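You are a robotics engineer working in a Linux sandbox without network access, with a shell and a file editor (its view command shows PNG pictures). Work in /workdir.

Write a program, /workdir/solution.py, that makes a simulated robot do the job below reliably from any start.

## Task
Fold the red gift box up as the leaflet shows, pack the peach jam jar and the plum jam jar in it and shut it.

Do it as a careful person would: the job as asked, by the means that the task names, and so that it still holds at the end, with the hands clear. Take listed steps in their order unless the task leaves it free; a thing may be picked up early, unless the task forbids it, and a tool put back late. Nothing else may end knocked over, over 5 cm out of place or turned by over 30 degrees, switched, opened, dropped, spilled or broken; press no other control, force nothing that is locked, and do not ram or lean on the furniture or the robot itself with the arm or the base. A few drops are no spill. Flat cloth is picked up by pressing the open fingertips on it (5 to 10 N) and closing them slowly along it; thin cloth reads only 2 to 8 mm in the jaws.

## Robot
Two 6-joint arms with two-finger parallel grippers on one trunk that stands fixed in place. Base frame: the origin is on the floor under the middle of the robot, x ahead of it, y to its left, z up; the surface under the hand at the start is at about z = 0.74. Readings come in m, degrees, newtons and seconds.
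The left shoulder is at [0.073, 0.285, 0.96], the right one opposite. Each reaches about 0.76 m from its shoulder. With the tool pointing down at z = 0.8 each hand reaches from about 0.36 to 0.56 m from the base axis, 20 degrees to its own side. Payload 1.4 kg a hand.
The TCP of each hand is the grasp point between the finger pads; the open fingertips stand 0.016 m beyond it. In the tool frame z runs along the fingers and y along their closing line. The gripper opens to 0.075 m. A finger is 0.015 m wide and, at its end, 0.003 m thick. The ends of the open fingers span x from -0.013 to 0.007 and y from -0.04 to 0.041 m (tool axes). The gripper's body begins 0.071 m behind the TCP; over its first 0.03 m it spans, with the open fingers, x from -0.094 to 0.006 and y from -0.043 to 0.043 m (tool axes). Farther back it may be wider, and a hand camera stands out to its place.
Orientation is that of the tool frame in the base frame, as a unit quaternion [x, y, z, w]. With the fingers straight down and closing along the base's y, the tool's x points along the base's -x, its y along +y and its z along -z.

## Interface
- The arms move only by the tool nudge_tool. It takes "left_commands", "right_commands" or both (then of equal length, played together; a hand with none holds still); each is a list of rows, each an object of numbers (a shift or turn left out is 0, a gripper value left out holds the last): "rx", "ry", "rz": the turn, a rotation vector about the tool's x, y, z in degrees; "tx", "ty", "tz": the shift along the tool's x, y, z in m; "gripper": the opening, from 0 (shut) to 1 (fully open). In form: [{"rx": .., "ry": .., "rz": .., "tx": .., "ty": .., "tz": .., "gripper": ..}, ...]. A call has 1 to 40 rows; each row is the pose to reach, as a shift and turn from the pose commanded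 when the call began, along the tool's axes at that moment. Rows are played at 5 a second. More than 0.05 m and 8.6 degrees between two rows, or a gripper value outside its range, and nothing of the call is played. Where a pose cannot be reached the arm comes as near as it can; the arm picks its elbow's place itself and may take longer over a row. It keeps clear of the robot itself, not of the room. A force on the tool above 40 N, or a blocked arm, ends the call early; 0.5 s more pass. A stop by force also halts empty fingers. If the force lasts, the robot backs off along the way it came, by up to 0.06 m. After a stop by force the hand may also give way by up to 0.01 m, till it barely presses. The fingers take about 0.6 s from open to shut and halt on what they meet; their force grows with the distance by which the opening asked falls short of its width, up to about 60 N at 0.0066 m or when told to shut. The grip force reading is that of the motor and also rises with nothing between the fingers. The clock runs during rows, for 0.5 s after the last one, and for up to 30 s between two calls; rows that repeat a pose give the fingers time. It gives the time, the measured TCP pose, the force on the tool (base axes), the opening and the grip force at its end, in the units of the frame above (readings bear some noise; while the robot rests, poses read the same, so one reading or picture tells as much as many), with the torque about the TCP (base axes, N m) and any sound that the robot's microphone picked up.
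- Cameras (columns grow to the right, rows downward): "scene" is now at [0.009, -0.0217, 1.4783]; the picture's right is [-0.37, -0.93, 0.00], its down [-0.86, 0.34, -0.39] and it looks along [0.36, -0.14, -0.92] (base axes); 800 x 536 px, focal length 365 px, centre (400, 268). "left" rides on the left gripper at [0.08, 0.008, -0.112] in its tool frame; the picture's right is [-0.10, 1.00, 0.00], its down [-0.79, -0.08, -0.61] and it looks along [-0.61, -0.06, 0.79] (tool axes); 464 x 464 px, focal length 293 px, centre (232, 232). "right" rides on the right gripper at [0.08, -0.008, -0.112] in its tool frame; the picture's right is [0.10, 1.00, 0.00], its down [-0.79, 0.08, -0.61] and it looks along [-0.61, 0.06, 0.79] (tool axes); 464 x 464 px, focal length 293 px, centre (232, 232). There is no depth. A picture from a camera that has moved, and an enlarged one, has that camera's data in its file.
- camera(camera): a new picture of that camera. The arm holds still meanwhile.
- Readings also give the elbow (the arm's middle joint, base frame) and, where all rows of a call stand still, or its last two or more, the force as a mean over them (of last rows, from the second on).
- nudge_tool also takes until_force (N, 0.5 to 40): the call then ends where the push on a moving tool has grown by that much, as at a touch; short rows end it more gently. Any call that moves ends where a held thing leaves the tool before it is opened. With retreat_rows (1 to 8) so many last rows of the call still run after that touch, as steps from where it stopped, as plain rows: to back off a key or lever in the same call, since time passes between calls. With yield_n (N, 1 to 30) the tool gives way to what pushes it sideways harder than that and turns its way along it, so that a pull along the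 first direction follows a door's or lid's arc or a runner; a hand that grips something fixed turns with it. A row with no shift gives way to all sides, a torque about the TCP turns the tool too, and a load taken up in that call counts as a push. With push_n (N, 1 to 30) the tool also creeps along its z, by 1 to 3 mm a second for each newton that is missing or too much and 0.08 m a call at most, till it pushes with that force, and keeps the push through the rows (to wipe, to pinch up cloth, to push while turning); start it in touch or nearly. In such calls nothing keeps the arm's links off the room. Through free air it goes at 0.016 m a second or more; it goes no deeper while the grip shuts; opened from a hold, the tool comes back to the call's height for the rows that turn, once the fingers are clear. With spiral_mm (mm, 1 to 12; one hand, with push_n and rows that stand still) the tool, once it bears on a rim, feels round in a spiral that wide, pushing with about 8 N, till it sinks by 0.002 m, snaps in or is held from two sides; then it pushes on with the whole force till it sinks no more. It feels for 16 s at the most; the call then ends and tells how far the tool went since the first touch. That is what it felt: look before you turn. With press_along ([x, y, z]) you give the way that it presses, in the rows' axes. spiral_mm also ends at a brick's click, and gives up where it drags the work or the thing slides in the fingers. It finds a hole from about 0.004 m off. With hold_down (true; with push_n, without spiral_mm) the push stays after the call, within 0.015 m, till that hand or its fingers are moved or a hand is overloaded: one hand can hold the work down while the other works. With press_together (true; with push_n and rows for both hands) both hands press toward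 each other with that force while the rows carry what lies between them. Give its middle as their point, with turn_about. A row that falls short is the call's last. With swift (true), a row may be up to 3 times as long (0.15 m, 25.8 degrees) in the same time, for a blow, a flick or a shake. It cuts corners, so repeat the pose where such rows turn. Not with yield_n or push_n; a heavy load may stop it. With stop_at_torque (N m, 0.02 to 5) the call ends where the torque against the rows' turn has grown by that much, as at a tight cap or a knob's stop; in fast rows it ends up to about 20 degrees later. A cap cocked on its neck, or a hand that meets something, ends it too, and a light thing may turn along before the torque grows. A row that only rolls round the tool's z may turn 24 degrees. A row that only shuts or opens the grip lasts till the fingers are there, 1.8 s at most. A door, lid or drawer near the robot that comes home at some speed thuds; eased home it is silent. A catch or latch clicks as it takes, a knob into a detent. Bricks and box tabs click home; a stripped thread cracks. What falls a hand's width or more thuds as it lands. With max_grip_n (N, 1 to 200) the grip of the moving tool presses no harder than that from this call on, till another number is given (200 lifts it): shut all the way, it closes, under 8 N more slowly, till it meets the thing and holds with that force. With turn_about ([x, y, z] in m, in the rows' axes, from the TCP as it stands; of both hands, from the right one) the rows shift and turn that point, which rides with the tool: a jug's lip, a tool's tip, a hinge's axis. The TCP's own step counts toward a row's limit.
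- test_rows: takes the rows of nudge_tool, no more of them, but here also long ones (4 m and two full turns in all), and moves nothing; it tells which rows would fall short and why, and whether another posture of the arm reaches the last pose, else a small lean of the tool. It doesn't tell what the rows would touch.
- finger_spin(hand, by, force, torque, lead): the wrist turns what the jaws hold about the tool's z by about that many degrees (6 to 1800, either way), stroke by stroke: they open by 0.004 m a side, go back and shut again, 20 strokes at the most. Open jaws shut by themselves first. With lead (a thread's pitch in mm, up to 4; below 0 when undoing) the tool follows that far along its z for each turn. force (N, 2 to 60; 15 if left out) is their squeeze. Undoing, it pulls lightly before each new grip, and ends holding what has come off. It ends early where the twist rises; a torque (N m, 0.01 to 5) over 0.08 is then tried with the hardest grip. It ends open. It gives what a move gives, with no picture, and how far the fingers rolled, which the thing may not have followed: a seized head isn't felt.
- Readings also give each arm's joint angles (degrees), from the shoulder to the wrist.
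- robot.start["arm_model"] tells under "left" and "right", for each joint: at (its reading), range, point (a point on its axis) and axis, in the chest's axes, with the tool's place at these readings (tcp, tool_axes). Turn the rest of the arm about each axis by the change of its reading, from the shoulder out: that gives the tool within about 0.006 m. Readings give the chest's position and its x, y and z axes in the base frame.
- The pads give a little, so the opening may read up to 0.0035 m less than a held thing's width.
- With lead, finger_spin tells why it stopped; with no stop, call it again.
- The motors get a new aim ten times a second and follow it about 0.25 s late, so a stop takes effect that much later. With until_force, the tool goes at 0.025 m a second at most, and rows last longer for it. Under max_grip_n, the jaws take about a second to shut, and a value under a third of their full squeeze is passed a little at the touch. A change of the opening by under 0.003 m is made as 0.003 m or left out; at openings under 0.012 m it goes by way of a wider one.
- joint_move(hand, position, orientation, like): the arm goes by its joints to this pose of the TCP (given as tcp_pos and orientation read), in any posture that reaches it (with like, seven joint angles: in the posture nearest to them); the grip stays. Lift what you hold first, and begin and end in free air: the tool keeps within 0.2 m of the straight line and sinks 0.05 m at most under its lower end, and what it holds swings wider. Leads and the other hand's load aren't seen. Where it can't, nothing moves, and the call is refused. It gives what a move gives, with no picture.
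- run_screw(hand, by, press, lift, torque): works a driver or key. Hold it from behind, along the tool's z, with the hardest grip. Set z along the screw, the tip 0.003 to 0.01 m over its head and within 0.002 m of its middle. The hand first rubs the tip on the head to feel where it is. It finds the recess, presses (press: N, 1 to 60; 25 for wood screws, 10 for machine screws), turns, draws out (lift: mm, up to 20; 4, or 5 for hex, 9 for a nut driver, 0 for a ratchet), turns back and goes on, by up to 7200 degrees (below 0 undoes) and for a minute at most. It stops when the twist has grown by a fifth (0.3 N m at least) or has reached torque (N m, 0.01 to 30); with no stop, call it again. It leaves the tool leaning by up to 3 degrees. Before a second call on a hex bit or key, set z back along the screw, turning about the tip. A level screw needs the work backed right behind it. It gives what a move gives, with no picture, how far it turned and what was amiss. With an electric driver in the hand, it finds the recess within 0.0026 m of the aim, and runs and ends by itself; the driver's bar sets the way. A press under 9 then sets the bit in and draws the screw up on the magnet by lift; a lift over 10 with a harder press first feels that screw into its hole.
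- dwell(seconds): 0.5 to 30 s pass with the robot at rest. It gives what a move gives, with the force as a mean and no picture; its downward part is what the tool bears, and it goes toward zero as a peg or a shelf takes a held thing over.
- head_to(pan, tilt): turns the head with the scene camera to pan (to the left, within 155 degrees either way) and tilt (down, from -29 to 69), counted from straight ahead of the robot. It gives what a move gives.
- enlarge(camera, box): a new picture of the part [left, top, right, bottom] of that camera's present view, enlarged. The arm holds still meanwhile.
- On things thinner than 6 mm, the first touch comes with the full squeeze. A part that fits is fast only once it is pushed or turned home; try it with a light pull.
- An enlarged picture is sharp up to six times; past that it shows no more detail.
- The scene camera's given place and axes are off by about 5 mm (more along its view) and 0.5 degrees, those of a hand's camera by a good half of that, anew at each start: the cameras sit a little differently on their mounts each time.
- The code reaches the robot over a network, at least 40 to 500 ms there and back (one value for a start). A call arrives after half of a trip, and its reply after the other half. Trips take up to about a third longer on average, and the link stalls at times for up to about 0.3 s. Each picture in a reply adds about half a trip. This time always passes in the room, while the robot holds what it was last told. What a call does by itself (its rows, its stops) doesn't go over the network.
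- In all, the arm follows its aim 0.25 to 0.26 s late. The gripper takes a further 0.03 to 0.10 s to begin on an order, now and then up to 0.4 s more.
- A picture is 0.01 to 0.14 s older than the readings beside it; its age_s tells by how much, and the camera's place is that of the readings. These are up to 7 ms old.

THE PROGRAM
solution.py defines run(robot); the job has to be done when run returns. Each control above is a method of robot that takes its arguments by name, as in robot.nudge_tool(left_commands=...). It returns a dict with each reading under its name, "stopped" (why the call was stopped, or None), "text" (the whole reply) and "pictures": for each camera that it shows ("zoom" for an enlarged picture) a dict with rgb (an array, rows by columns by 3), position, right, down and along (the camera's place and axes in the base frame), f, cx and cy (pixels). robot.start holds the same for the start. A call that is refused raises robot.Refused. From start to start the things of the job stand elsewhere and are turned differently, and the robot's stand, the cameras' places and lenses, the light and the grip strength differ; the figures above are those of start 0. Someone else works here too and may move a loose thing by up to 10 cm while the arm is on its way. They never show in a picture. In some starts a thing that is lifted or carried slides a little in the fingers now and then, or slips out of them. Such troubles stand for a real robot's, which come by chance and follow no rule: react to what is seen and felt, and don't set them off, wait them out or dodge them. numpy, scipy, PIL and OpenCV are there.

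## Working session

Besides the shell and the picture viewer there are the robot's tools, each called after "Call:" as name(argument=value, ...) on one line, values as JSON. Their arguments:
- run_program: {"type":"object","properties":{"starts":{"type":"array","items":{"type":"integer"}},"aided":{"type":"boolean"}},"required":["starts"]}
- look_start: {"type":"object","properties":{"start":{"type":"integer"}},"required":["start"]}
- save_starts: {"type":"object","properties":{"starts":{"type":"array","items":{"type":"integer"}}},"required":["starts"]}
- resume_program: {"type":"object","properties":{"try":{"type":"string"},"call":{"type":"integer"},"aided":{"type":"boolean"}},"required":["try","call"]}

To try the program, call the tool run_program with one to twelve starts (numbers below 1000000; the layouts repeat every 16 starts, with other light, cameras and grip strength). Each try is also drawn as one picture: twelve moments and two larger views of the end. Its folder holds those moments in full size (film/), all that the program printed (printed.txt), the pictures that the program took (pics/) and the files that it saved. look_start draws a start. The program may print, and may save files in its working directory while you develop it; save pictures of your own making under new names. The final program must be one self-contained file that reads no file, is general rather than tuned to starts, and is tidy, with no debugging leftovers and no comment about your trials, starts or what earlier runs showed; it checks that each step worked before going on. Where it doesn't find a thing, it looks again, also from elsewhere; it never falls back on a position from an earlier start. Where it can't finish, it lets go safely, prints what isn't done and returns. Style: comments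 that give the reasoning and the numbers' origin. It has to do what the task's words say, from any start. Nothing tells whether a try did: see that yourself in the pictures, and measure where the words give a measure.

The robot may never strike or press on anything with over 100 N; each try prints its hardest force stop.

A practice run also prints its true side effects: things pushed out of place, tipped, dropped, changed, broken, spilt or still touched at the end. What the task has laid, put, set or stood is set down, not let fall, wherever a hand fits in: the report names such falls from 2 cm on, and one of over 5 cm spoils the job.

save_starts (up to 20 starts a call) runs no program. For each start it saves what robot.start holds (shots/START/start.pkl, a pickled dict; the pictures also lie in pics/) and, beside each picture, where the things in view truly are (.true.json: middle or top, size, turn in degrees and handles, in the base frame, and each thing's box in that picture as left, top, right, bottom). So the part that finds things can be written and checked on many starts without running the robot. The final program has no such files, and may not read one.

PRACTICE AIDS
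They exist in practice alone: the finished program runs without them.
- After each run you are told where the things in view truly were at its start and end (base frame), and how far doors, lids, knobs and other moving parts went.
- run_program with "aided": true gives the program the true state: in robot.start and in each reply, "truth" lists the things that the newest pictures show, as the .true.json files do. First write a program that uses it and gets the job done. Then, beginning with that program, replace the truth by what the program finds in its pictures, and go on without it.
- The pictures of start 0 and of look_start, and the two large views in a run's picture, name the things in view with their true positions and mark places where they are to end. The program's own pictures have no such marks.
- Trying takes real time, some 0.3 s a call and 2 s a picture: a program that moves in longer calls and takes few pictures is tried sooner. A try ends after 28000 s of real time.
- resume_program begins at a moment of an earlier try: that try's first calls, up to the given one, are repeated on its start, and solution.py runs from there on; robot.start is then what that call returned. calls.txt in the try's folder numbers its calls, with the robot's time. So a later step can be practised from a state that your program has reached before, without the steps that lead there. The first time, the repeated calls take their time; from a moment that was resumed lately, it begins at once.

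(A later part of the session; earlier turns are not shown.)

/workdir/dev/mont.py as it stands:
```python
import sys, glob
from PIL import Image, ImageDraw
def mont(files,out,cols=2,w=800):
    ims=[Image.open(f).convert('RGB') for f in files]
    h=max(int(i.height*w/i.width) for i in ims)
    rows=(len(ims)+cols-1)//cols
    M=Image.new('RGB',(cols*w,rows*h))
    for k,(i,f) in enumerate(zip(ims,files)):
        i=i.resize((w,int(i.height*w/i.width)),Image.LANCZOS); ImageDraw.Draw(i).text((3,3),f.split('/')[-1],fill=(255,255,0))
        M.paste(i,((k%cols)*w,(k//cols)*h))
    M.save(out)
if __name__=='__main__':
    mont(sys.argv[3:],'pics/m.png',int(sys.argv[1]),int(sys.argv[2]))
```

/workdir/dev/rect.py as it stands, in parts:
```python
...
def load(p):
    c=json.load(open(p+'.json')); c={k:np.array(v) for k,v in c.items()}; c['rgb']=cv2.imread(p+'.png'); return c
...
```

View /workdir/pics/m.png

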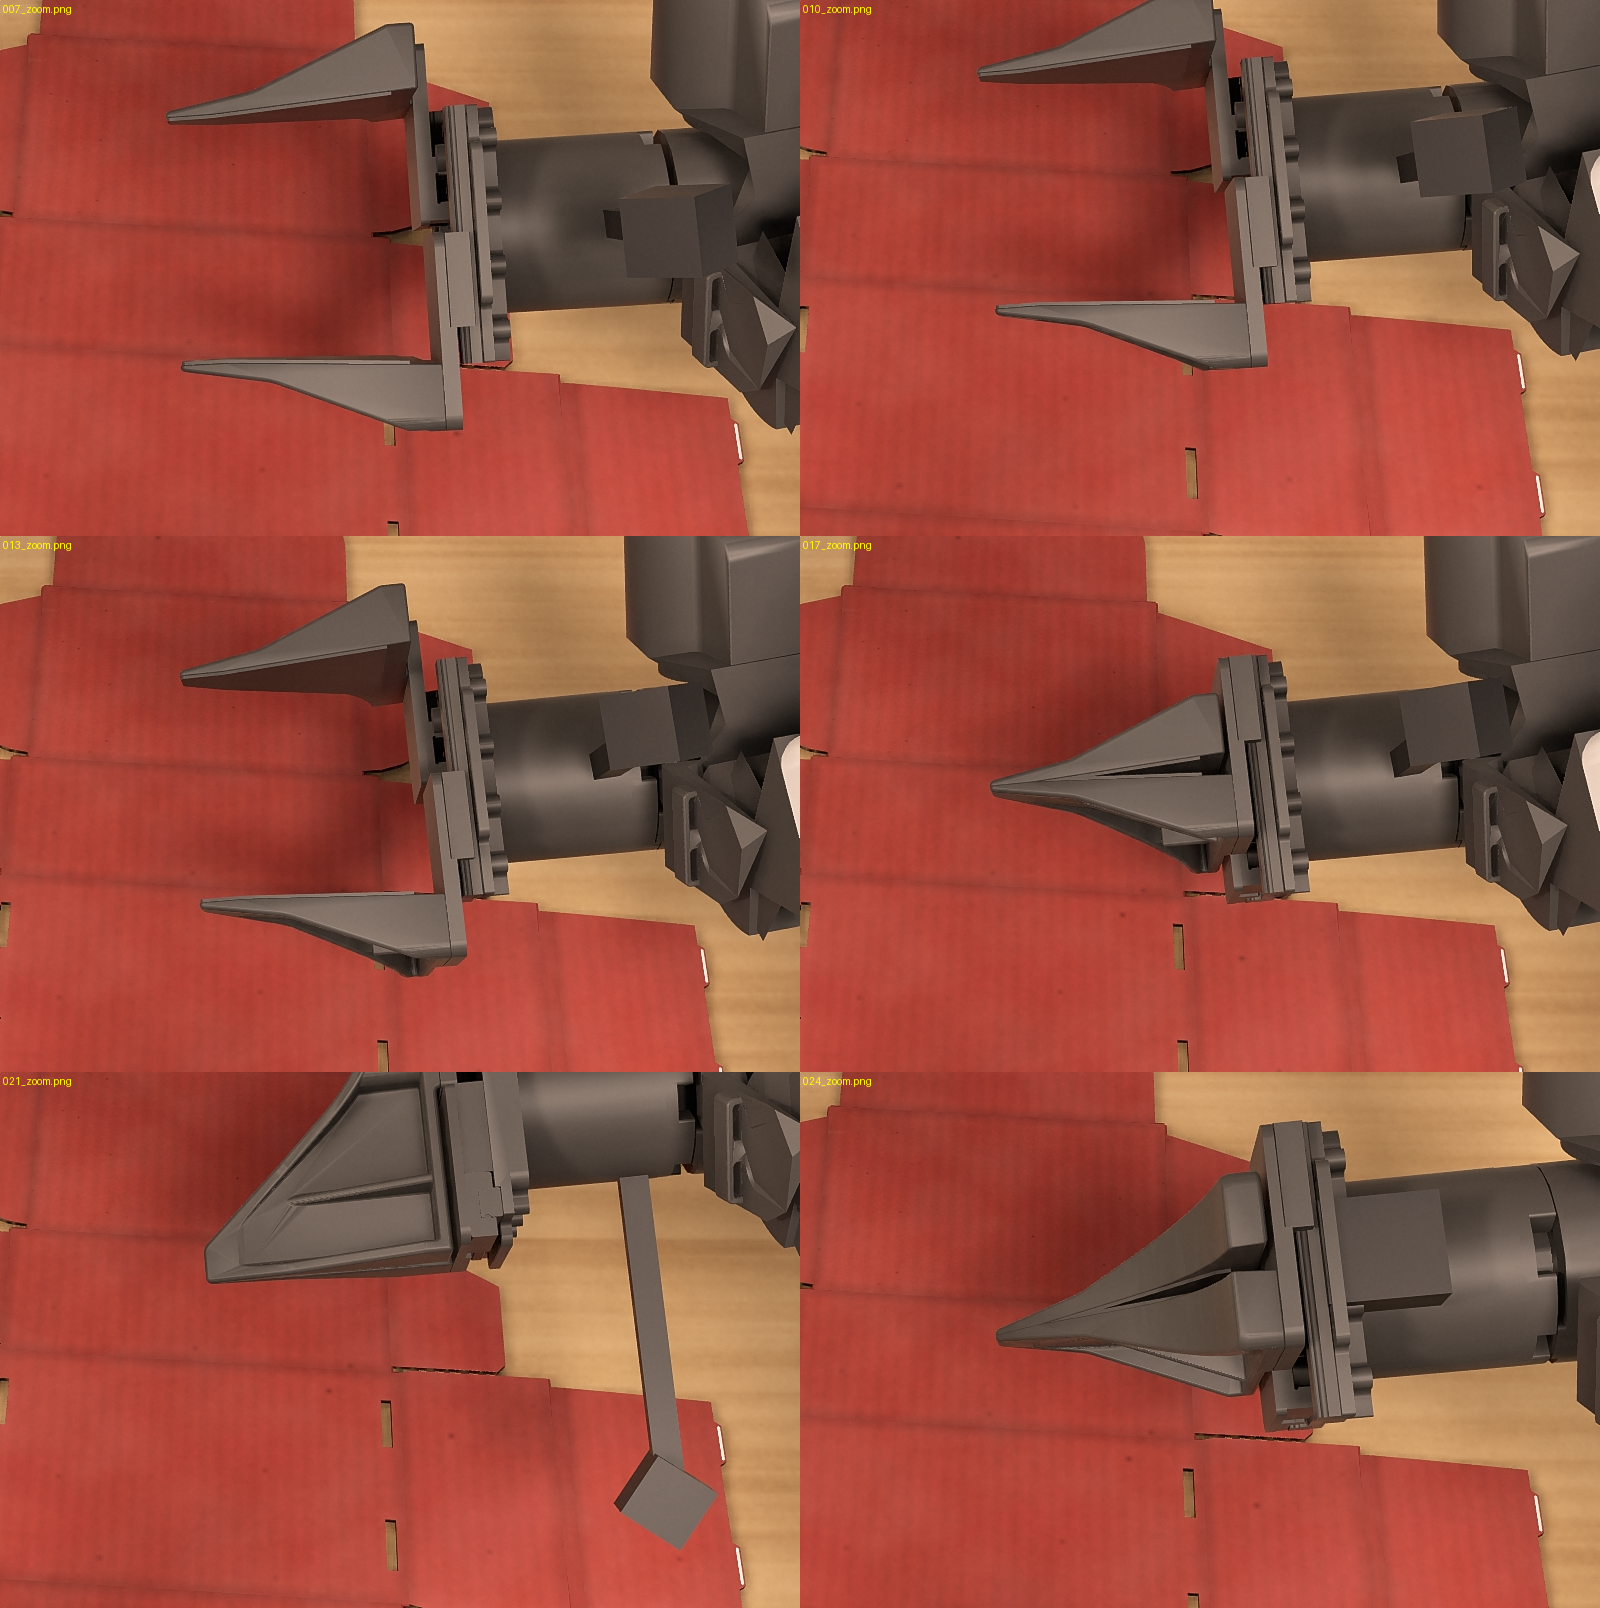

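```bash
cd /workdir
cat > dev/kin.py <<'EOF'
import numpy as np
from scipy.spatial.transform import Rotation as Rot
class Kin:
    """Closed-form kinematics of one arm, from robot.start['arm_model']."""
    def __init__(s,m,chest):
        P=np.array(m['point'])+chest; A=np.array(m['axis'],float); at=np.radians(m['at'])
        s.P,s.A,s.at=P,A,at; s.tcp=np.array(m['tcp'])+chest; s.Rt=Rot.from_matrix(np.array(m['tool_axes']).T).as_matrix()
        s.range=np.array(m['range'])
    def fk(s,q,all=False):
        q=np.radians(q); R=np.eye(3); t=np.zeros(3); pts=[]; ax=[]
        for i in range(7):
            pts.append(R@s.P[i]+t); ax.append(R@s.A[i])
            if i==2: continue
            r=Rot.from_rotvec(s.A[i]/np.linalg.norm(s.A[i])*(q[i]-s.at[i])).as_matrix()
            t=R@(s.P[i]-r@s.P[i])+t; R=R@r
        if all: return R@s.tcp+t,R@s.Rt,np.array(pts),np.array(ax)
        return R@s.tcp+t,R@s.Rt
if __name__=='__main__':
    import pickle
    np.set_printoptions(precision=4,suppress=True)
    for st in (0,1,2):
      S=pickle.load(open(f'shots/{st}/start.pkl','rb'))
      for n in ('left','right'):
        k=Kin(S['arm_model'][n],np.array([0,0,.96]))
        p,R,pts,ax=k.fk([0,0,0,90,0,90,0],True)
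        print(n,p,R.round(3).tolist()); 
        if st==0: print(np.c_[pts,ax])
      print(k.fk([13.8, 21.8, 0.0, 135.3, -39.0, 16.7, 117.7])[0])
EOF
python3 dev/kin.py
```

```text
left [0.5653 0.2999 1.24  ] [[0.0, 0.0, 1.0], [0.0, 1.0, -0.0], [-1.0, 0.0, 0.0]]
[[ 0.06    0.3     0.9191  0.      0.     -1.    ]
 [ 0.08    0.2999  0.96    0.0001  1.      0.    ]
 [ 0.08    0.2999  0.96    0.      0.      0.    ]
 [ 0.08    0.3     1.224   0.0001  1.     -0.    ]
 [ 0.325   0.3     1.284   0.0001  1.     -0.    ]
 [ 0.3989  0.3     1.3235 -0.0001  0.      1.    ]
 [ 0.4343  0.3     1.284  -1.      0.0002 -0.0001]]
right [ 0.5652 -0.3     1.24  ] [[0.0, -0.0, 1.0], [0.0, 1.0, 0.0], [-1.0, 0.0, 0.0]]
[[ 0.06   -0.3     0.9191  0.      0.      1.    ]
 [ 0.08   -0.3     0.96   -0.0001  1.      0.    ]
 [ 0.08   -0.3     0.96    0.      0.      0.    ]
 [ 0.08   -0.2999  1.224  -0.0001  1.     -0.    ]
 [ 0.325  -0.3     1.284  -0.0001  1.     -0.    ]
 [ 0.3989 -0.3     1.3235  0.0001  0.     -1.    ]
 [ 0.4343 -0.3     1.284   1.      0.0001  0.0001]]
[ 0.3618 -0.0503  0.9811]
left [0.5654 0.3    1.2401] [[0.0, 0.0, 1.0], [0.0, 1.0, -0.0], [-1.0, 0.0, 0.0]]
right [ 0.5653 -0.3001  1.24  ] [[-0.0, -0.0, 1.0], [0.0, 1.0, 0.0], [-1.0, 0.0, -0.0]]
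[ 0.362  -0.0503  0.9809]
left [0.5653 0.3    1.24  ] [[0.0, -0.0, 1.0], [-0.0, 1.0, 0.0], [-1.0, -0.0, 0.0]]
right [ 0.5653 -0.3001  1.2401] [[-0.0, 0.0, 1.0], [-0.0, 1.0, -0.0], [-1.0, -0.0, -0.0]]
[ 0.362  -0.0503  0.9811]
```

```bash
cd /workdir; cat > dev/lib1.py <<'EOF'
import numpy as np, pickle, time
from scipy.spatial.transform import Rotation as Rot
np.set_printoptions(precision=4, suppress=True, linewidth=200)
def rotz(d): return Rot.from_euler('z',d,degrees=True).as_matrix()
def rv(v): return Rot.from_rotvec(np.radians(v)).as_matrix()
def unit(v): v=np.array(v,float); return v/np.linalg.norm(v)
def logR(R): return np.degrees(Rot.from_matrix(R).as_rotvec())
DOWN=np.diag([-1.,1,-1]); UP=np.array([0,0,1.]); TIP=.016
SIDE={'left':-1,'right':1}
R0=np.array([[0,0,1.],[0,1,0],[-1,0,0]])
LO=np.array([-148,-88,2,-88,2,-118.]); HI=np.array([173,118,175,88,178,118.])
def ik(hand,p,R):
    s=SIDE[hand]; W=p-R@np.array([.044,0,.1664])-np.array([.06,-.3*s,.96])
    az=np.arctan2(W[1],W[0]); c,n=np.cos(az),np.sin(az)
    M=np.array([[c,n,0],[-n,c,0],[0,0,1]])@R@R0.T
    psi=np.arcsin(np.clip(M[1,0],-1,1)); phi=np.arctan2(-M[2,0],M[0,0]); rho=np.arctan2(-M[1,2],M[1,1])
    r=np.hypot(W[0],W[1])-.02-.0739*np.cos(phi); h=W[2]+.0739*np.sin(phi); d=np.hypot(r,h)
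    a,b=.264,np.hypot(.245,.06)
    if d>a+b-.002: return None
    q2=np.pi/2-np.arctan2(h,r)-np.arccos(np.clip((a*a+d*d-b*b)/(2*a*d),-1,1))
    q4=np.pi-np.arccos(np.clip((a*a+b*b-d*d)/(2*a*b),-1,1))+np.arctan2(.06,.245)
    q5=phi-q2-q4+np.pi/2
    return np.degrees([s*az,q2,q4,q5,np.pi/2-s*psi,s*rho])
def margin(hand,p,R):
    q=ik(hand,p,R)
    return -99 if q is None else min((q-LO).min(),(HI-q).min())
def frame(z,x=None,y=None):
    z=unit(z)
    if x is not None: x=unit(x-z*(z@x)); y=np.cross(z,x)
    else: y=unit(y-z*(z@y)); x=np.cross(y,z)
    return np.c_[x,y,z]
LOG=open('log.txt','w')
def log(*a): print(*a,file=LOG); LOG.flush()
class Arm:
    def __init__(s,robot,name):
        s.name=name; s.sync(robot.start); s.g=robot.start[name+'_grip_width']/.075
    def sync(s,st):
        s.p=np.array(st[s.name+'_tcp_pos']); s.R=Rot.from_quat(st[s.name+'_orientation']).as_matrix()
    def rows(s,wps,step=.02,turn=6):
        out=[]; p,R,g=s.p,s.R,s.g
        for (p1,R1,g1) in wps:
            p1=np.array(p1,float); w=Rot.from_matrix(R.T@R1).as_rotvec()
            n=int(max(1,np.ceil(np.linalg.norm(p1-p)/step),np.ceil(np.degrees(np.linalg.norm(w))/turn)))
            for i in range(1,n+1):
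                out.append((p+(p1-p)*i/n,R@Rot.from_rotvec(w*i/n).as_matrix(),g1))
            p,R,g=p1,R1,g1
        return out
    def enc(s,rows):
        o=[]
        for p,R,g in rows:
            t=s.R.T@(p-s.p); w=logR(s.R.T@R)
            o.append(dict(tx=float(t[0]),ty=float(t[1]),tz=float(t[2]),rx=float(w[0]),ry=float(w[1]),rz=float(w[2]),gripper=float(min(1,max(0,g)))))
        return o
def tip(P,R,g=0,f=0,x=0):
    """pose whose fingertip (f=+-1: inner corner of that finger) is at P"""
    return (np.array(P)-R@np.array([x,f*g*.0375,TIP]),R,g)
class Bot:
    def __init__(s,robot):
        s.r=robot; s.a={n:Arm(robot,n) for n in ('left','right')}; s.last=robot.start; s.T={}; s.up(robot.start); s.n=0
        s.scene=robot.start['pictures'].get('scene')
    def up(s,r):
        s.fresh=set()
        for t in r.get('truth',[]): k=t['name'].replace('red gift box ',''); s.T[k]=t; s.fresh.add(k)
    def box(s):
        b=s.T['red gift box']; s.Rb=rotz(b['yaw']); s.cb=np.array(b['centre']); s.cb[2]=.74
        return s.cb,s.Rb
    def B(s,u,v,z): return s.cb+s.Rb@np.array([u,v,z])/1000
    def move(s,step=.02,turn=6,left=None,right=None,**kw):
        R={n:s.a[n].rows(w,step,turn) for n,w in (('left',left),('right',right)) if w}
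        N=max(len(v) for v in R.values())
        for n in R:
            R[n]+= [R[n][-1]]*(N-len(R[n]))
            m=min(margin(n,p,Q) for p,Q,g in R[n])
            if m<1: log('MARGIN',n,m,ik(n,*R[n][-1][:2]))
        for i in range(0,N,40):
            r=s.r.nudge_tool(**{n+'_commands':s.a[n].enc(v[i:i+40]) for n,v in R.items()},**kw)
            s.last=r; s.up(r)
            for n,v in R.items(): s.a[n].p,s.a[n].R,s.a[n].g=v[i:i+40][-1]
            extra=[l for l in r['text'].split('\n') if not l.startswith(('left_','right_','chest','head','t:','left joints','right joints'))]
            if extra: log('  TEXT',extra)
            if r['stopped']:
                log('  STOP',r['stopped'])
                for n in R: s.a[n].sync(r)
                break
        return r
    def meas(s,n):
        return np.array(s.last[n+'_tcp_pos']),Rot.from_quat(s.last[n+'_orientation']).as_matrix()
    def angles(s,*keys):
        return ' '.join(f"{''.join(w[0] for w in k.split()) if k!='lid' else k}={s.T[k]['now']:.0f}" for k in sorted(s.fresh) if 'now' in s.T[k] and (abs(s.T[k]['now'])>0.5))
    def show(s,n,tag=''):
        r=s.last; a=s.a[n]; p,R=s.meas(n); b=s.T['red gift box']
        t=s.Rb.T@(p+R[:,2]*TIP-s.cb)*1000
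        log(tag,n[0],'t',r['t'],'tip',t.round(1),'err',(s.Rb.T@(p-a.p)*1000).round(1),'rot',logR(R@a.R.T).round(1),'F',(s.Rb.T@np.array(r[n+'_wrist_force'])).round(1),'w',r[n+'_grip_width'],'|',s.angles(),'| box',(s.Rb.T@(np.array(b['centre'])-s.cb)*1000).round(0),b['yaw'],b['tilt'])
    def look(s,cam='scene'):
        r=s.r.camera(camera=cam); s.up(r)
        if cam=='scene': s.scene=r['pictures']['scene']
        return r['pictures'][cam]
    def zoom(s,P,half,cam=None):
        c=cam or s.scene; d=np.array(P)-c['position']; z=d@c['along']
        x=d@c['right']/z*c['f']+c['cx']; y=d@c['down']/z*c['f']+c['cy']; h=half/z*c['f']
        r=s.r.enlarge(camera='scene',box=[int(max(0,x-h*1.49)),int(max(0,y-h)),int(min(800,x+h*1.49)),int(min(536,y+h))]); s.up(r)
        return r['pictures']['zoom']
EOF
cat > dev/e2.py <<'EOF'
def run(robot):
    b=Bot(robot); b.box(); U,V=b.Rb[:,0],b.Rb[:,1]
    robot.head_to(pan=-10,tilt=60); b.look()
    RL=rv(V*-20)@frame(-UP,x=-V)
    log(RL)
    b.move(left=[tip(b.B(-30,0,150),RL),tip(b.B(-30,0,15),RL)],step=.04); b.show('left')
    for z in range(10,-25,-4):
        b.move(left=[tip(b.B(-30,0,z),RL)]); b.show('left',f'z{z}')
    b.move(left=[tip(b.B(-30,0,-10),RL)]); b.show('left')
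    r=robot.dwell(seconds=5); b.last=r; b.show('left','dwell')
    # ear, open hand, outer finger
    RR=rv(V*25)@frame(-UP,x=-V)
    f=1 if RR[:,1]@U>0 else -1
    g=.4
    b.move(right=[tip(b.B(155,-85,150),RR,g,f),tip(b.B(155,-85,15),RR,g,f)],step=.04); b.show('right')
    for z in range(8,-9,-4):
        b.move(right=[tip(b.B(155,-85,z),RR,g,f)]); b.show('right',f'z{z}')
    b.look('right'); b.zoom(b.B(120,-85,0),.06)
    for u in range(150,125,-4):
        b.move(right=[tip(b.B(u,-85,-5),RR,g,f)]); b.show('right',f'u{u}')
    b.look('right')
    for z in range(0,30,4):
        b.move(right=[tip(b.B(128,-85,z),RR,g,f)]); b.show('right',f'z{z}')
    b.look('right');b.zoom(b.B(120,-85,0),.06)
    for u in range(120,55,-10):
        b.move(right=[tip(b.B(u,-85,25),RR,g,f)]); b.show('right',f'u{u}')
    b.look('right');b.zoom(b.B(120,-85,0),.06)
    b.move(right=[tip(b.B(160,-85,45),RR,g,f)]); b.show('right',f'back')
    for i in range(3):
        r=robot.dwell(seconds=10); b.last=r; b.up(r); b.show('right','dwell')
EOF
python3 - <<'EOF'
exec(open('dev/lib1.py').read())
print(ik('right',np.array([0.3597, -0.0493, 0.9798]),DOWN), ik('left',np.array([0.2999, 0.4011, 0.9821]),DOWN))
EOF
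rm -f log.txt; cat dev/lib1.py dev/e2.py > solution.py
```

```text
[36.1076 36.731  55.9402 87.3288 90.     36.1076] [-19.6014   6.3337  97.4245  76.2418  90.     -19.6014]
```

Call:
run_program(starts=[2], aided=true)

```text
start 2: the program ran to its end; ended at 76 s after 53 calls; force stops 0; side effects: jam box is still touched; picture: runs/004_start2/film.png
truly, at the start (base frame, m): red gift box middle [0.408, -0.059, 0.741], turned -94.0 degrees; peach jam jar middle [0.488, 0.273, 0.761], turned -65.0 degrees; red gift box inside top [0.412, -0.059, 0.743], turned -94.0 degrees; plum jam jar middle [0.243, -0.339, 0.761], turned -74.0 degrees; red gift box right front ear middle [0.312, -0.168, 0.741], turned to -0.0 degrees (shut 90.0, open 0.0); red gift box right wall top middle [0.397, -0.223, 0.741], turned to 0.0 degrees (shut 90.0, open 0.0); red gift box right inner wall middle [0.395, -0.26, 0.741], turned to 0.0 degrees (shut 90.0, open 0.0); red gift box right outer wall middle [0.4, -0.186, 0.741], turned to -0.0 degrees (shut 90.0, open 0.0); red gift box right back ear middle [0.489, -0.179, 0.741], turned to 0.0 degrees (shut 90.0, open 0.0); red gift box front wall middle [0.318, -0.053, 0.741], turned to 0.0 degrees (shut 90.0, open 0.0); red gift box back wall middle [0.498, -0.064, 0.741], turned to -0.0 degrees (shut 90.0, open 0.0); red gift box right lid wing middle [0.58, -0.177, 0.741], turned to 0.0 degrees (shut 90.0, open 0.0); red gift box left front ear middle [0.326, 0.062, 0.741], turned to -0.0 degrees (shut 90.0, open 0.0); red gift box lid middle [0.587, -0.07, 0.741], turned to -0.0 degrees (shut 90.0, open 0.0); red gift box left outer wall middle [0.416, 0.069, 0.741], turned to -0.0 degrees (shut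 90.0, open 0.0); red gift box left back ear middle [0.504, 0.051, 0.741], turned to 0.0 degrees (shut 90.0, open 0.0)
truly, at the end (base frame, m): red gift box middle [0.408, -0.059, 0.741], turned -94.0 degrees; peach jam jar middle [0.488, 0.273, 0.761], turned -65.0 degrees; red gift box inside top [0.412, -0.059, 0.743], turned -94.0 degrees; plum jam jar middle [0.243, -0.339, 0.761], turned -74.0 degrees; red gift box right front ear middle [0.311, -0.168, 0.741], turned to -0.0 degrees (shut 90.0, open 0.0); red gift box left outer wall middle [0.416, 0.069, 0.741], turned to 0.0 degrees (shut 90.0, open 0.0); red gift box back wall middle [0.498, -0.064, 0.741], turned to -0.0 degrees (shut 90.0, open 0.0); red gift box front wall middle [0.318, -0.053, 0.741], turned to 0.0 degrees (shut 90.0, open 0.0); red gift box right wall top middle [0.397, -0.223, 0.741], turned to -0.0 degrees (shut 90.0, open 0.0); red gift box right outer wall middle [0.4, -0.186, 0.741], turned to -0.0 degrees (shut 90.0, open 0.0); red gift box right inner wall middle [0.395, -0.26, 0.741], turned to 0.0 degrees (shut 90.0, open 0.0); red gift box left back ear middle [0.504, 0.051, 0.742], turned to 0.0 degrees (shut 90.0, open 0.0); red gift box left front ear middle [0.326, 0.062, 0.742], turned to 0.0 degrees (shut 90.0, open 0.0); red gift box left wall top middle [0.418, 0.106, 0.741], turned to -0.0 degrees (shut 90.0, open 0.0); red gift box left inner wall middle [0.421, 0.143, 0.741], turned to 0.0 degrees (shut 90.0, open 0.0); red gift box right back ear middle [0.489, -0.179, 0.742], turned to 0.0 degrees (shut 90.0, open 0.0)
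truly, parts that move: red gift box right front ear turns from 90 (shut) to 0 (open) degrees: -0 at the start, -0 to -0 on the way, -0 at the end; red gift box right wall top turns from 90 (shut) to 0 (open) degrees: 0 at the start, 0 to 0 on the way, -0 at the end; red gift box right inner wall turns from 90 (shut) to 0 (open) degrees: 0 at the start, 0 to 0 on the way, 0 at the end; red gift box right outer wall turns from 90 (shut) to 0 (open) degrees: -0 at the start, -0 to -0 on the way, -0 at the end; red gift box right back ear turns from 90 (shut) to 0 (open) degrees: 0 at the start, 0 to 0 on the way, 0 at the end; red gift box front wall turns from 90 (shut) to 0 (open) degrees: 0 at the start, 0 to 0 on the way, 0 at the end; red gift box back wall turns from 90 (shut) to 0 (open) degrees: -0 at the start, -0 to -0 on the way, -0 at the end; red gift box right lid wing turns from 90 (shut) to 0 (open) degrees: 0 at the start, 0 to 0 on the way, 0 at the end
```

```bash
cd /workdir; ls runs/004_start2; cat runs/004_start2/log.txt | cut -c1-200; python3 dev/mont.py 3 533 runs/004_start2/pics/0[1-9]*.png
```

```text
calls.txt
film
film.png
log.txt
pics
printed.txt
solution.py
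[[-0.9976  0.0655 -0.0239]
 [ 0.0698  0.9374 -0.3412]
 [-0.     -0.342  -0.9397]]
 l t 5.2 tip [-29.7   2.   18.9] err [0.3 1.9 3.9] rot [-0.2 -0.4 -0. ] F [ 0.1 -0.2  0.7] w 0.0 |  | box [0. 0. 1.] -94.0 0
z10 l t 6.0 tip [-28.6   0.7  13.4] err [1.3 0.6 3.4] rot [-0.2 -0.3 -0.1] F [ 0.1 -0.7 -0.6] w 0.0 |  | box [0. 0. 1.] -94.0 0
z6 l t 6.8 tip [-29.    2.1   9.4] err [0.9 2.  3.4] rot [-0.2 -0.5  0. ] F [-0.3 -0.5  0.6] w 0.0 |  | box [0. 0. 1.] -94.0 0
z2 l t 7.5 tip [-29.3   1.7   6.7] err [0.7 1.6 4.7] rot [-0.2 -0.5  0. ] F [-0.2 -0.5  1.4] w 0.0 |  | box [0. 0. 1.] -94.0 0
z-2 l t 8.3 tip [-29.    1.6   6.4] err [0.9 1.5 8.4] rot [-0.3 -0.3 -0. ] F [-1.1 -1.1  2.8] w 0.0 |  | box [0. 0. 1.] -94.0 0
z-6 l t 9.1 tip [-28.4   1.    5.9] err [ 1.5  0.9 11.9] rot [-0.4 -0.4 -0.1] F [-0.8  0.4  5.1] w 0.0 |  | box [0. 0. 1.] -94.0 0
z-10 l t 9.8 tip [-28.9   1.5   5.9] err [ 1.   1.4 15.9] rot [-0.4 -0.4 -0.1] F [-2.2  0.1  5.4] w 0.0 |  | box [0. 0. 1.] -94.0 0
z-14 l t 10.6 tip [-28.5   1.2   5.6] err [ 1.3  1.1 19.6] rot [-0.6 -0.1 -0.1] F [-1.6  0.1  6.2] w 0.0 |  | box [0. 0. 1.] -94.0 0
z-18 l t 11.4 tip [-28.1   1.    5.7] err [ 1.6  0.9 23.6] rot [-1.1  0.   0. ] F [-1.9 -0.2  8.6] w 0.0 |  | box [0. 0. 1.] -94.0 0
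z-22 l t 12.2 tip [-28.2   1.    4.9] err [ 1.4  1.  26.8] rot [-1.5  0.4  0.1] F [-4.  -0.8  8.5] w 0.0 |  | box [0. 0. 1.] -94.0 0
 l t 12.9 tip [-28.2   1.    6.1] err [ 1.4  1.  16. ] rot [-1.5  0.4  0.1] F [-2.   0.6  6.4] w 0.0 |  | box [0. 0. 1.] -94.0 0
dwell l t 18.5 tip [-28.2   1.    6. ] err [ 1.4  1.  15.9] rot [-1.5  0.4  0.1] F [-1.4 -0.4  5.3] w 0.0 |  | box [0. 0. 1.] -94.0 0
 r t 20.9 tip [141.6 -86.6  23.3] err [ 0.1 -1.7  2. ] rot [-0.2 -0.4  0.1] F [ 0.1 -1.6  0.6] w 0.0303 |  | box [0. 0. 1.] -94.0 0
z8 r t 21.6 tip [141.4 -87.1  15.5] err [-0.  -2.2  1.2] rot [-0.2 -0.2  0.2] F [-0.3 -1.   0. ] w 0.0303 |  | box [0. 0. 1.] -94.0 0
z4 r t 22.4 tip [142.1 -87.   11.1] err [ 0.7 -1.9  0.8] rot [-0.2  0.   0.1] F [-1.3 -0.3  0.8] w 0.0303 |  | box [0. 0. 1.] -94.0 0
z0 r t 23.2 tip [141.6 -86.8   6.8] err [ 0.1 -1.8  0.5] rot [-0.2  0.   0.2] F [ 0.3 -1.8  0.5] w 0.0303 |  | box [0. 0. 1.] -94.0 0
z-4 r t 23.9 tip [141.7 -86.6   5.8] err [ 0.2 -1.6  3.5] rot [-0.1  0.2  0.2] F [ 1.1 -1.5  3.3] w 0.0303 |  | box [0. 0. 1.] -94.0 0
z-8 r t 24.7 tip [141.8 -86.7   5.6] err [ 0.3 -1.7  7.3] rot [-0.   0.2 -0.1] F [ 2.1 -1.4  6.8] w 0.0303 |  | box [0. 0. 1.] -94.0 0
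u150 r t 25.7 tip [140.8 -86.8   5.8] err [ 4.3 -1.7  4.5] rot [-0.   0.4 -0.4] F [ 3.6 -1.2  4.8] w 0.0303 |  | box [0. 0. 1.] -94.0 0
u146 r t 26.5 tip [140.  -86.5   5.4] err [ 7.4 -1.4  4.2] rot [-0.7  0.7 -0.7] F [ 4.6 -2.1  8.4] w 0.0306 |  | box [0. 0. 1.] -94.0 0
u142 r t 27.2 tip [139.8 -86.3   5.2] err [11.  -1.2  4.1] rot [-1.4  0.8 -0.8] F [ 6.9 -1.2  9.8] w 0.0306 |  | box [0. 0. 1.] -94.0 0
u138 r t 28.0 tip [139.3 -86.3   5. ] err [14.3 -1.2  4. ] rot [-2.3  1.  -0.7] F [ 7.3 -0.9  9.7] w 0.0306 |  | box [0. 0. 1.] -94.0 0
u134 r t 28.8 tip [138.5 -86.2   4.6] err [17.3 -1.1  3.7] rot [-3.2  1.  -1.1] F [ 8.2 -1.5 12.4] w 0.0306 |  | box [0. 0. 1.] -94.0 0
u130 r t 29.5 tip [138.2 -86.2   4.6] err [20.8 -1.1  3.7] rot [-4.   1.2 -1.2] F [10.   0.6 14.2] w 0.0306 |  | box [0. 0. 1.] -94.0 0
u126 r t 30.3 tip [138.  -86.2   4.3] err [24.3 -1.1  3.6] rot [-5.1  1.2 -1.3] F [11.4  0.2 15.1] w 0.0309 |  | box [0. 0. 1.] -94.0 0
z0 r t 31.2 tip [138.  -85.9   5. ] err [22.3 -0.8 -0.8] rot [-5.   1.2 -1.3] F [ 6.7 -0.7  5.8] w 0.0306 |  | box [0. 0. 1.] -94.0 0
z4 r t 31.9 tip [124.1 -86.2   8.3] err [ 9.2 -1.1 -1.7] rot [-2.3  0.5 -0. ] F [ 1.1 -0.4  1.3] w 0.0306 |  | box [0. 0. 1.] -94.0 0
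z8 r t 32.7 tip [119.5 -86.7  11.2] err [ 4.8 -1.6 -3. ] rot [-1.1  0.4  0.1] F [-0.1  0.1 -0.3] w 0.0303 |  | box [0. 0. 1.] -94.0 0
z12 r t 33.5 tip [118.8 -85.5  15. ] err [ 4.2 -0.5 -3.2] rot [-0.8  0.1  0.1] F [ 1.1  0.2 -0.7] w 0.0303 |  | box [0. 0. 1.] -94.0 0
z16 r t 34.3 tip [118.7 -85.7  19.7] err [ 4.1 -0.7 -2.5] rot [-0.8  0.1  0.1] F [ 0.2 -0.6 -0.3] w 0.0303 |  | box [0. 0. 1.] -94.0 0
z20 r t 35.0 tip [118.9 -86.3  22.8] err [ 4.3 -1.3 -3.4] rot [-0.8  0.1  0.1] F [ 0.7 -0.4  0.1] w 0.0303 |  | box [0. 0. 1.] -94.0 0
z24 r t 35.8 tip [117.2 -86.2  26.5] err [ 2.6 -1.2 -3.7] rot [-0.7  0.2  0. ] F [-0.2  0.3 -0.7] w 0.0303 |  | box [0. 0. 1.] -94.0 0
z28 r t 36.6 tip [117.1 -86.   31.4] err [ 2.5 -1.  -2.8] rot [-0.7  0.1  0. ] F [ 0.4 -0.8 -1.4] w 0.0303 |  | box [0. 0. 1.] -94.0 0
u120 r t 37.5 tip [108.7 -84.8  31.5] err [2.1 0.1 0.3] rot [-0.5 -0.2  0.1] F [ 0.9 -1.4  1. ] w 0.0303 |  | box [0. 0. 1.] -94.0 0
u110 r t 38.3 tip [ 98.7 -86.4  32. ] err [ 2.2 -1.4  0.7] rot [-0.3 -0.1  0.1] F [ 0.6 -0.1  0.9] w 0.0303 |  | box [0. 0. 1.] -94.0 0
u100 r t 39.1 tip [ 88.1 -85.8  31.8] err [ 1.6 -0.8  0.5] rot [-0.   0.   0.1] F [ 0.7 -0.9  0.7] w 0.0303 |  | box [0. 0. 1.] -94.0 0
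u90 r t 39.8 tip [ 77.5 -86.7  31.7] err [ 1.1 -1.6  0.4] rot [0.1 0.1 0.2] F [-0.5  0.3  0.5] w 0.0303 |  | box [0. 0. 1.] -94.0 0
u80 r t 40.6 tip [ 67.7 -85.7  32.7] err [ 1.3 -0.7  1.4] rot [0.1 0.  0.1] F [ 0.2 -1.1  1.4] w 0.0303 |  | box [0. 0. 1.] -94.0 0
u70 r t 41.4 tip [ 57.9 -86.   32. ] err [ 1.5 -0.9  0.7] rot [0.1 0.1 0.2] F [ 0.4 -1.   0.1] w 0.0303 |  | box [0. 0. 1.] -94.0 0
u60 r t 42.1 tip [ 47.8 -85.8  32. ] err [ 1.5 -0.8  0.7] rot [0.1 0.  0.2] F [ 1.9 -1.   0.1] w 0.0303 |  | box [0. 0. 1.] -94.0 0
back r t 44.1 tip [146.9 -84.7  50.6] err [ 0.4  0.3 -0.7] rot [-0.3  0.   0.1] F [-0.5  0.2 -1. ] w 0.0303 |  | box [0. 0. 1.] -94.0 0
dwell r t 54.7 tip [147.  -84.6  50.6] err [ 0.5  0.4 -0.7] rot [-0.3 -0.  -0. ] F [ 0.2 -0.2 -0.6] w 0.0303 |  | box [0. 0. 1.] -94.0 0
dwell r t 65.2 tip [147.  -84.6  50.7] err [ 0.5  0.4 -0.6] rot [-0.3 -0.  -0. ] F [-0.3 -0.1  0.1] w 0.0303 |  | box [0. 0. 1.] -94.0 0
dwell r t 75.8 tip [147.1 -84.5  50.8] err [ 0.6  0.5 -0.5] rot [-0.3 -0.  -0. ] F [ 0.1  0.8 -1.1] w 0.0303 |  | box [0. 0. 1.] -94.0 0
```

View /workdir/pics/m.png

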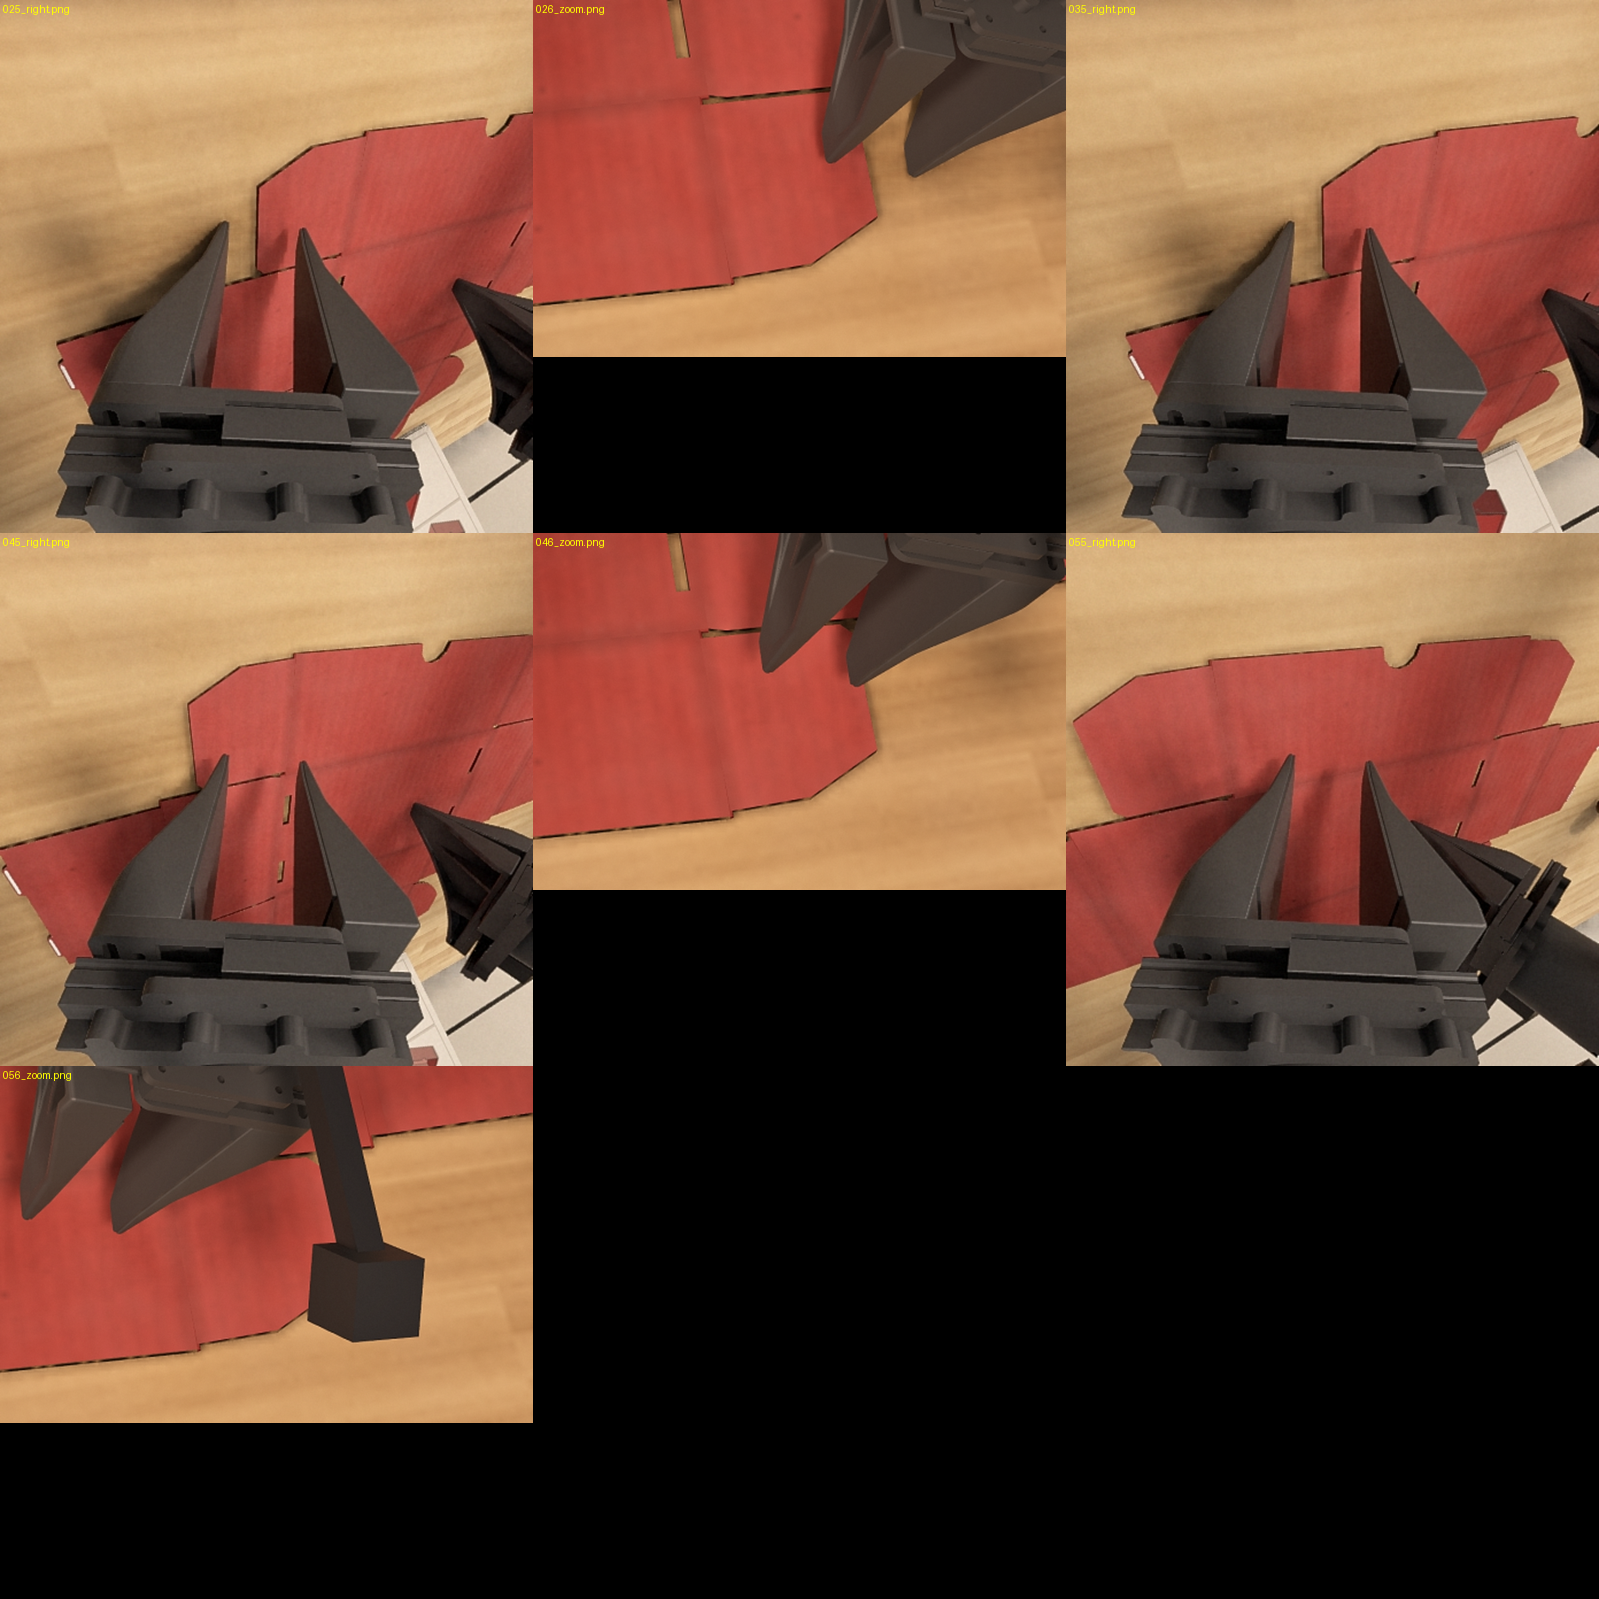

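```bash
cd /workdir; cat > dev/e3.py <<'EOF'
def run(robot):
    b=Bot(robot); b.box(); U,V=b.Rb[:,0],b.Rb[:,1]
    robot.head_to(pan=-10,tilt=60); b.look()
    RL=rv(V*-35)@frame(-UP,x=-V)
    b.move(left=[tip(b.B(30,20,150),RL),tip(b.B(30,20,15),RL)],step=.04)
    b.move(left=[tip(b.B(30,20,-18),RL)]); b.show('left')
    RR=frame(-UP,x=-V)
    b.move(right=[tip(b.B(153,-85,150),RR),tip(b.B(153,-85,15),RR)],step=.04); b.show('right')
    b.move(right=[tip(b.B(153,-85,-15),RR)],step=.002,until_force=2); b.show('right','touch')
    a=b.a['right']; p0=a.p.copy()
    for k in range(3,22,3):
        b.move(right=[(p0-U*k/1000,RR,0)]); b.show('right',f'in{k}')
    b.look('right'); b.zoom(b.B(120,-85,0),.06)
    z0=(p0[2]-TIP-.74)*1000; u0=(b.Rb.T@(a.p-b.cb))[0]*1000
    r=u0-90
    for ph in range(10,131,10):
        c,s=np.cos(np.radians(ph)),np.sin(np.radians(ph))
        R=rv(V*ph*.4)@RR
        b.move(right=[tip(b.B(90+r*c,-85,z0+r*s),R)],step=.003); b.show('right',f'ph{ph}')
        if ph in (20,50,90,130): b.look('right')
    b.move(right=[tip(b.B(100,-85,90),R),tip(b.B(160,-85,90),R)]); b.show('right',f'back')
    b.look('right')
    for i in range(3):
        r=robot.dwell(seconds=10); b.last=r; b.up(r); b.show('right','dwell')
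EOF
cat dev/lib1.py dev/e3.py > solution.py
```

```text
(no output)
```

Call:
run_program(starts=[2], aided=true)

```text
start 2: the program ran to its end; ended at 66 s after 37 calls; force stops 0; side effects: none; picture: runs/005_start2/film.png
truly, at the start (base frame, m): red gift box middle [0.408, -0.059, 0.741], turned -94.0 degrees; peach jam jar middle [0.488, 0.273, 0.761], turned -65.0 degrees; red gift box inside top [0.412, -0.059, 0.743], turned -94.0 degrees; plum jam jar middle [0.243, -0.339, 0.761], turned -74.0 degrees; red gift box right front ear middle [0.312, -0.168, 0.741], turned to -0.0 degrees (shut 90.0, open 0.0); red gift box right wall top middle [0.397, -0.223, 0.741], turned to 0.0 degrees (shut 90.0, open 0.0); red gift box right inner wall middle [0.395, -0.26, 0.741], turned to 0.0 degrees (shut 90.0, open 0.0); red gift box right outer wall middle [0.4, -0.186, 0.741], turned to -0.0 degrees (shut 90.0, open 0.0); red gift box right back ear middle [0.489, -0.179, 0.741], turned to 0.0 degrees (shut 90.0, open 0.0); red gift box front wall middle [0.318, -0.053, 0.741], turned to 0.0 degrees (shut 90.0, open 0.0); red gift box back wall middle [0.498, -0.064, 0.741], turned to -0.0 degrees (shut 90.0, open 0.0); red gift box right lid wing middle [0.58, -0.177, 0.741], turned to 0.0 degrees (shut 90.0, open 0.0); red gift box left front ear middle [0.326, 0.062, 0.741], turned to -0.0 degrees (shut 90.0, open 0.0); red gift box lid middle [0.587, -0.07, 0.741], turned to -0.0 degrees (shut 90.0, open 0.0); red gift box left outer wall middle [0.416, 0.069, 0.741], turned to -0.0 degrees (shut 90.0, open 0.0); red gift box left back ear middle [0.504, 0.051, 0.741], turned to 0.0 degrees (shut 90.0, open 0.0)
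truly, at the end (base frame, m): red gift box middle [0.414, -0.053, 0.742], turned -96.0 degrees; peach jam jar middle [0.488, 0.273, 0.761], turned -65.0 degrees; red gift box inside top [0.418, -0.054, 0.743], turned -96.0 degrees; plum jam jar middle [0.243, -0.339, 0.761], turned -74.0 degrees; red gift box back wall middle [0.504, -0.063, 0.742], turned to -0.0 degrees (shut 90.0, open 0.0); red gift box right outer wall middle [0.4, -0.18, 0.742], turned to 0.0 degrees (shut 90.0, open 0.0); red gift box right back ear middle [0.49, -0.177, 0.742], turned to 0.0 degrees (shut 90.0, open 0.0); red gift box front wall middle [0.324, -0.043, 0.742], turned to -0.0 degrees (shut 90.0, open 0.0); red gift box right front ear middle [0.313, -0.158, 0.742], turned to 0.1 degrees (shut 90.0, open 0.0); red gift box right wall top middle [0.396, -0.217, 0.742], turned to -0.0 degrees (shut 90.0, open 0.0); red gift box right inner wall middle [0.392, -0.254, 0.742], turned to -0.0 degrees (shut 90.0, open 0.0); red gift box left outer wall middle [0.428, 0.074, 0.742], turned to 0.0 degrees (shut 90.0, open 0.0); red gift box left back ear middle [0.515, 0.051, 0.742], turned to 0.0 degrees (shut 90.0, open 0.0); red gift box lid middle [0.593, -0.073, 0.742], turned to 0.0 degrees (shut 90.0, open 0.0); red gift box right lid wing middle [0.581, -0.179, 0.742], turned to 0.0 degrees (shut 90.0, open 0.0); red gift box left front ear middle [0.338, 0.071, 0.742], turned to 0.0 degrees (shut 90.0, open 0.0)
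truly, parts that move: red gift box right front ear turns from 90 (shut) to 0 (open) degrees: -0 at the start, -0 to 0.1 on the way, 0.1 at the end; red gift box right wall top turns from 90 (shut) to 0 (open) degrees: 0 at the start, 0 to 0 on the way, -0 at the end; red gift box right inner wall turns from 90 (shut) to 0 (open) degrees: 0 at the start, 0 to 0 on the way, -0 at the end; red gift box right outer wall turns from 90 (shut) to 0 (open) degrees: -0 at the start, -0 to -0 on the way, 0 at the end; red gift box right back ear turns from 90 (shut) to 0 (open) degrees: 0 at the start, 0 to 0 on the way, 0 at the end; red gift box front wall turns from 90 (shut) to 0 (open) degrees: 0 at the start, 0 to 0 on the way, -0 at the end; red gift box back wall turns from 90 (shut) to 0 (open) degrees: -0 at the start, -0 to -0 on the way, -0 at the end; red gift box right lid wing turns from 90 (shut) to 0 (open) degrees: 0 at the start, 0 to 0 on the way, 0 at the end
```

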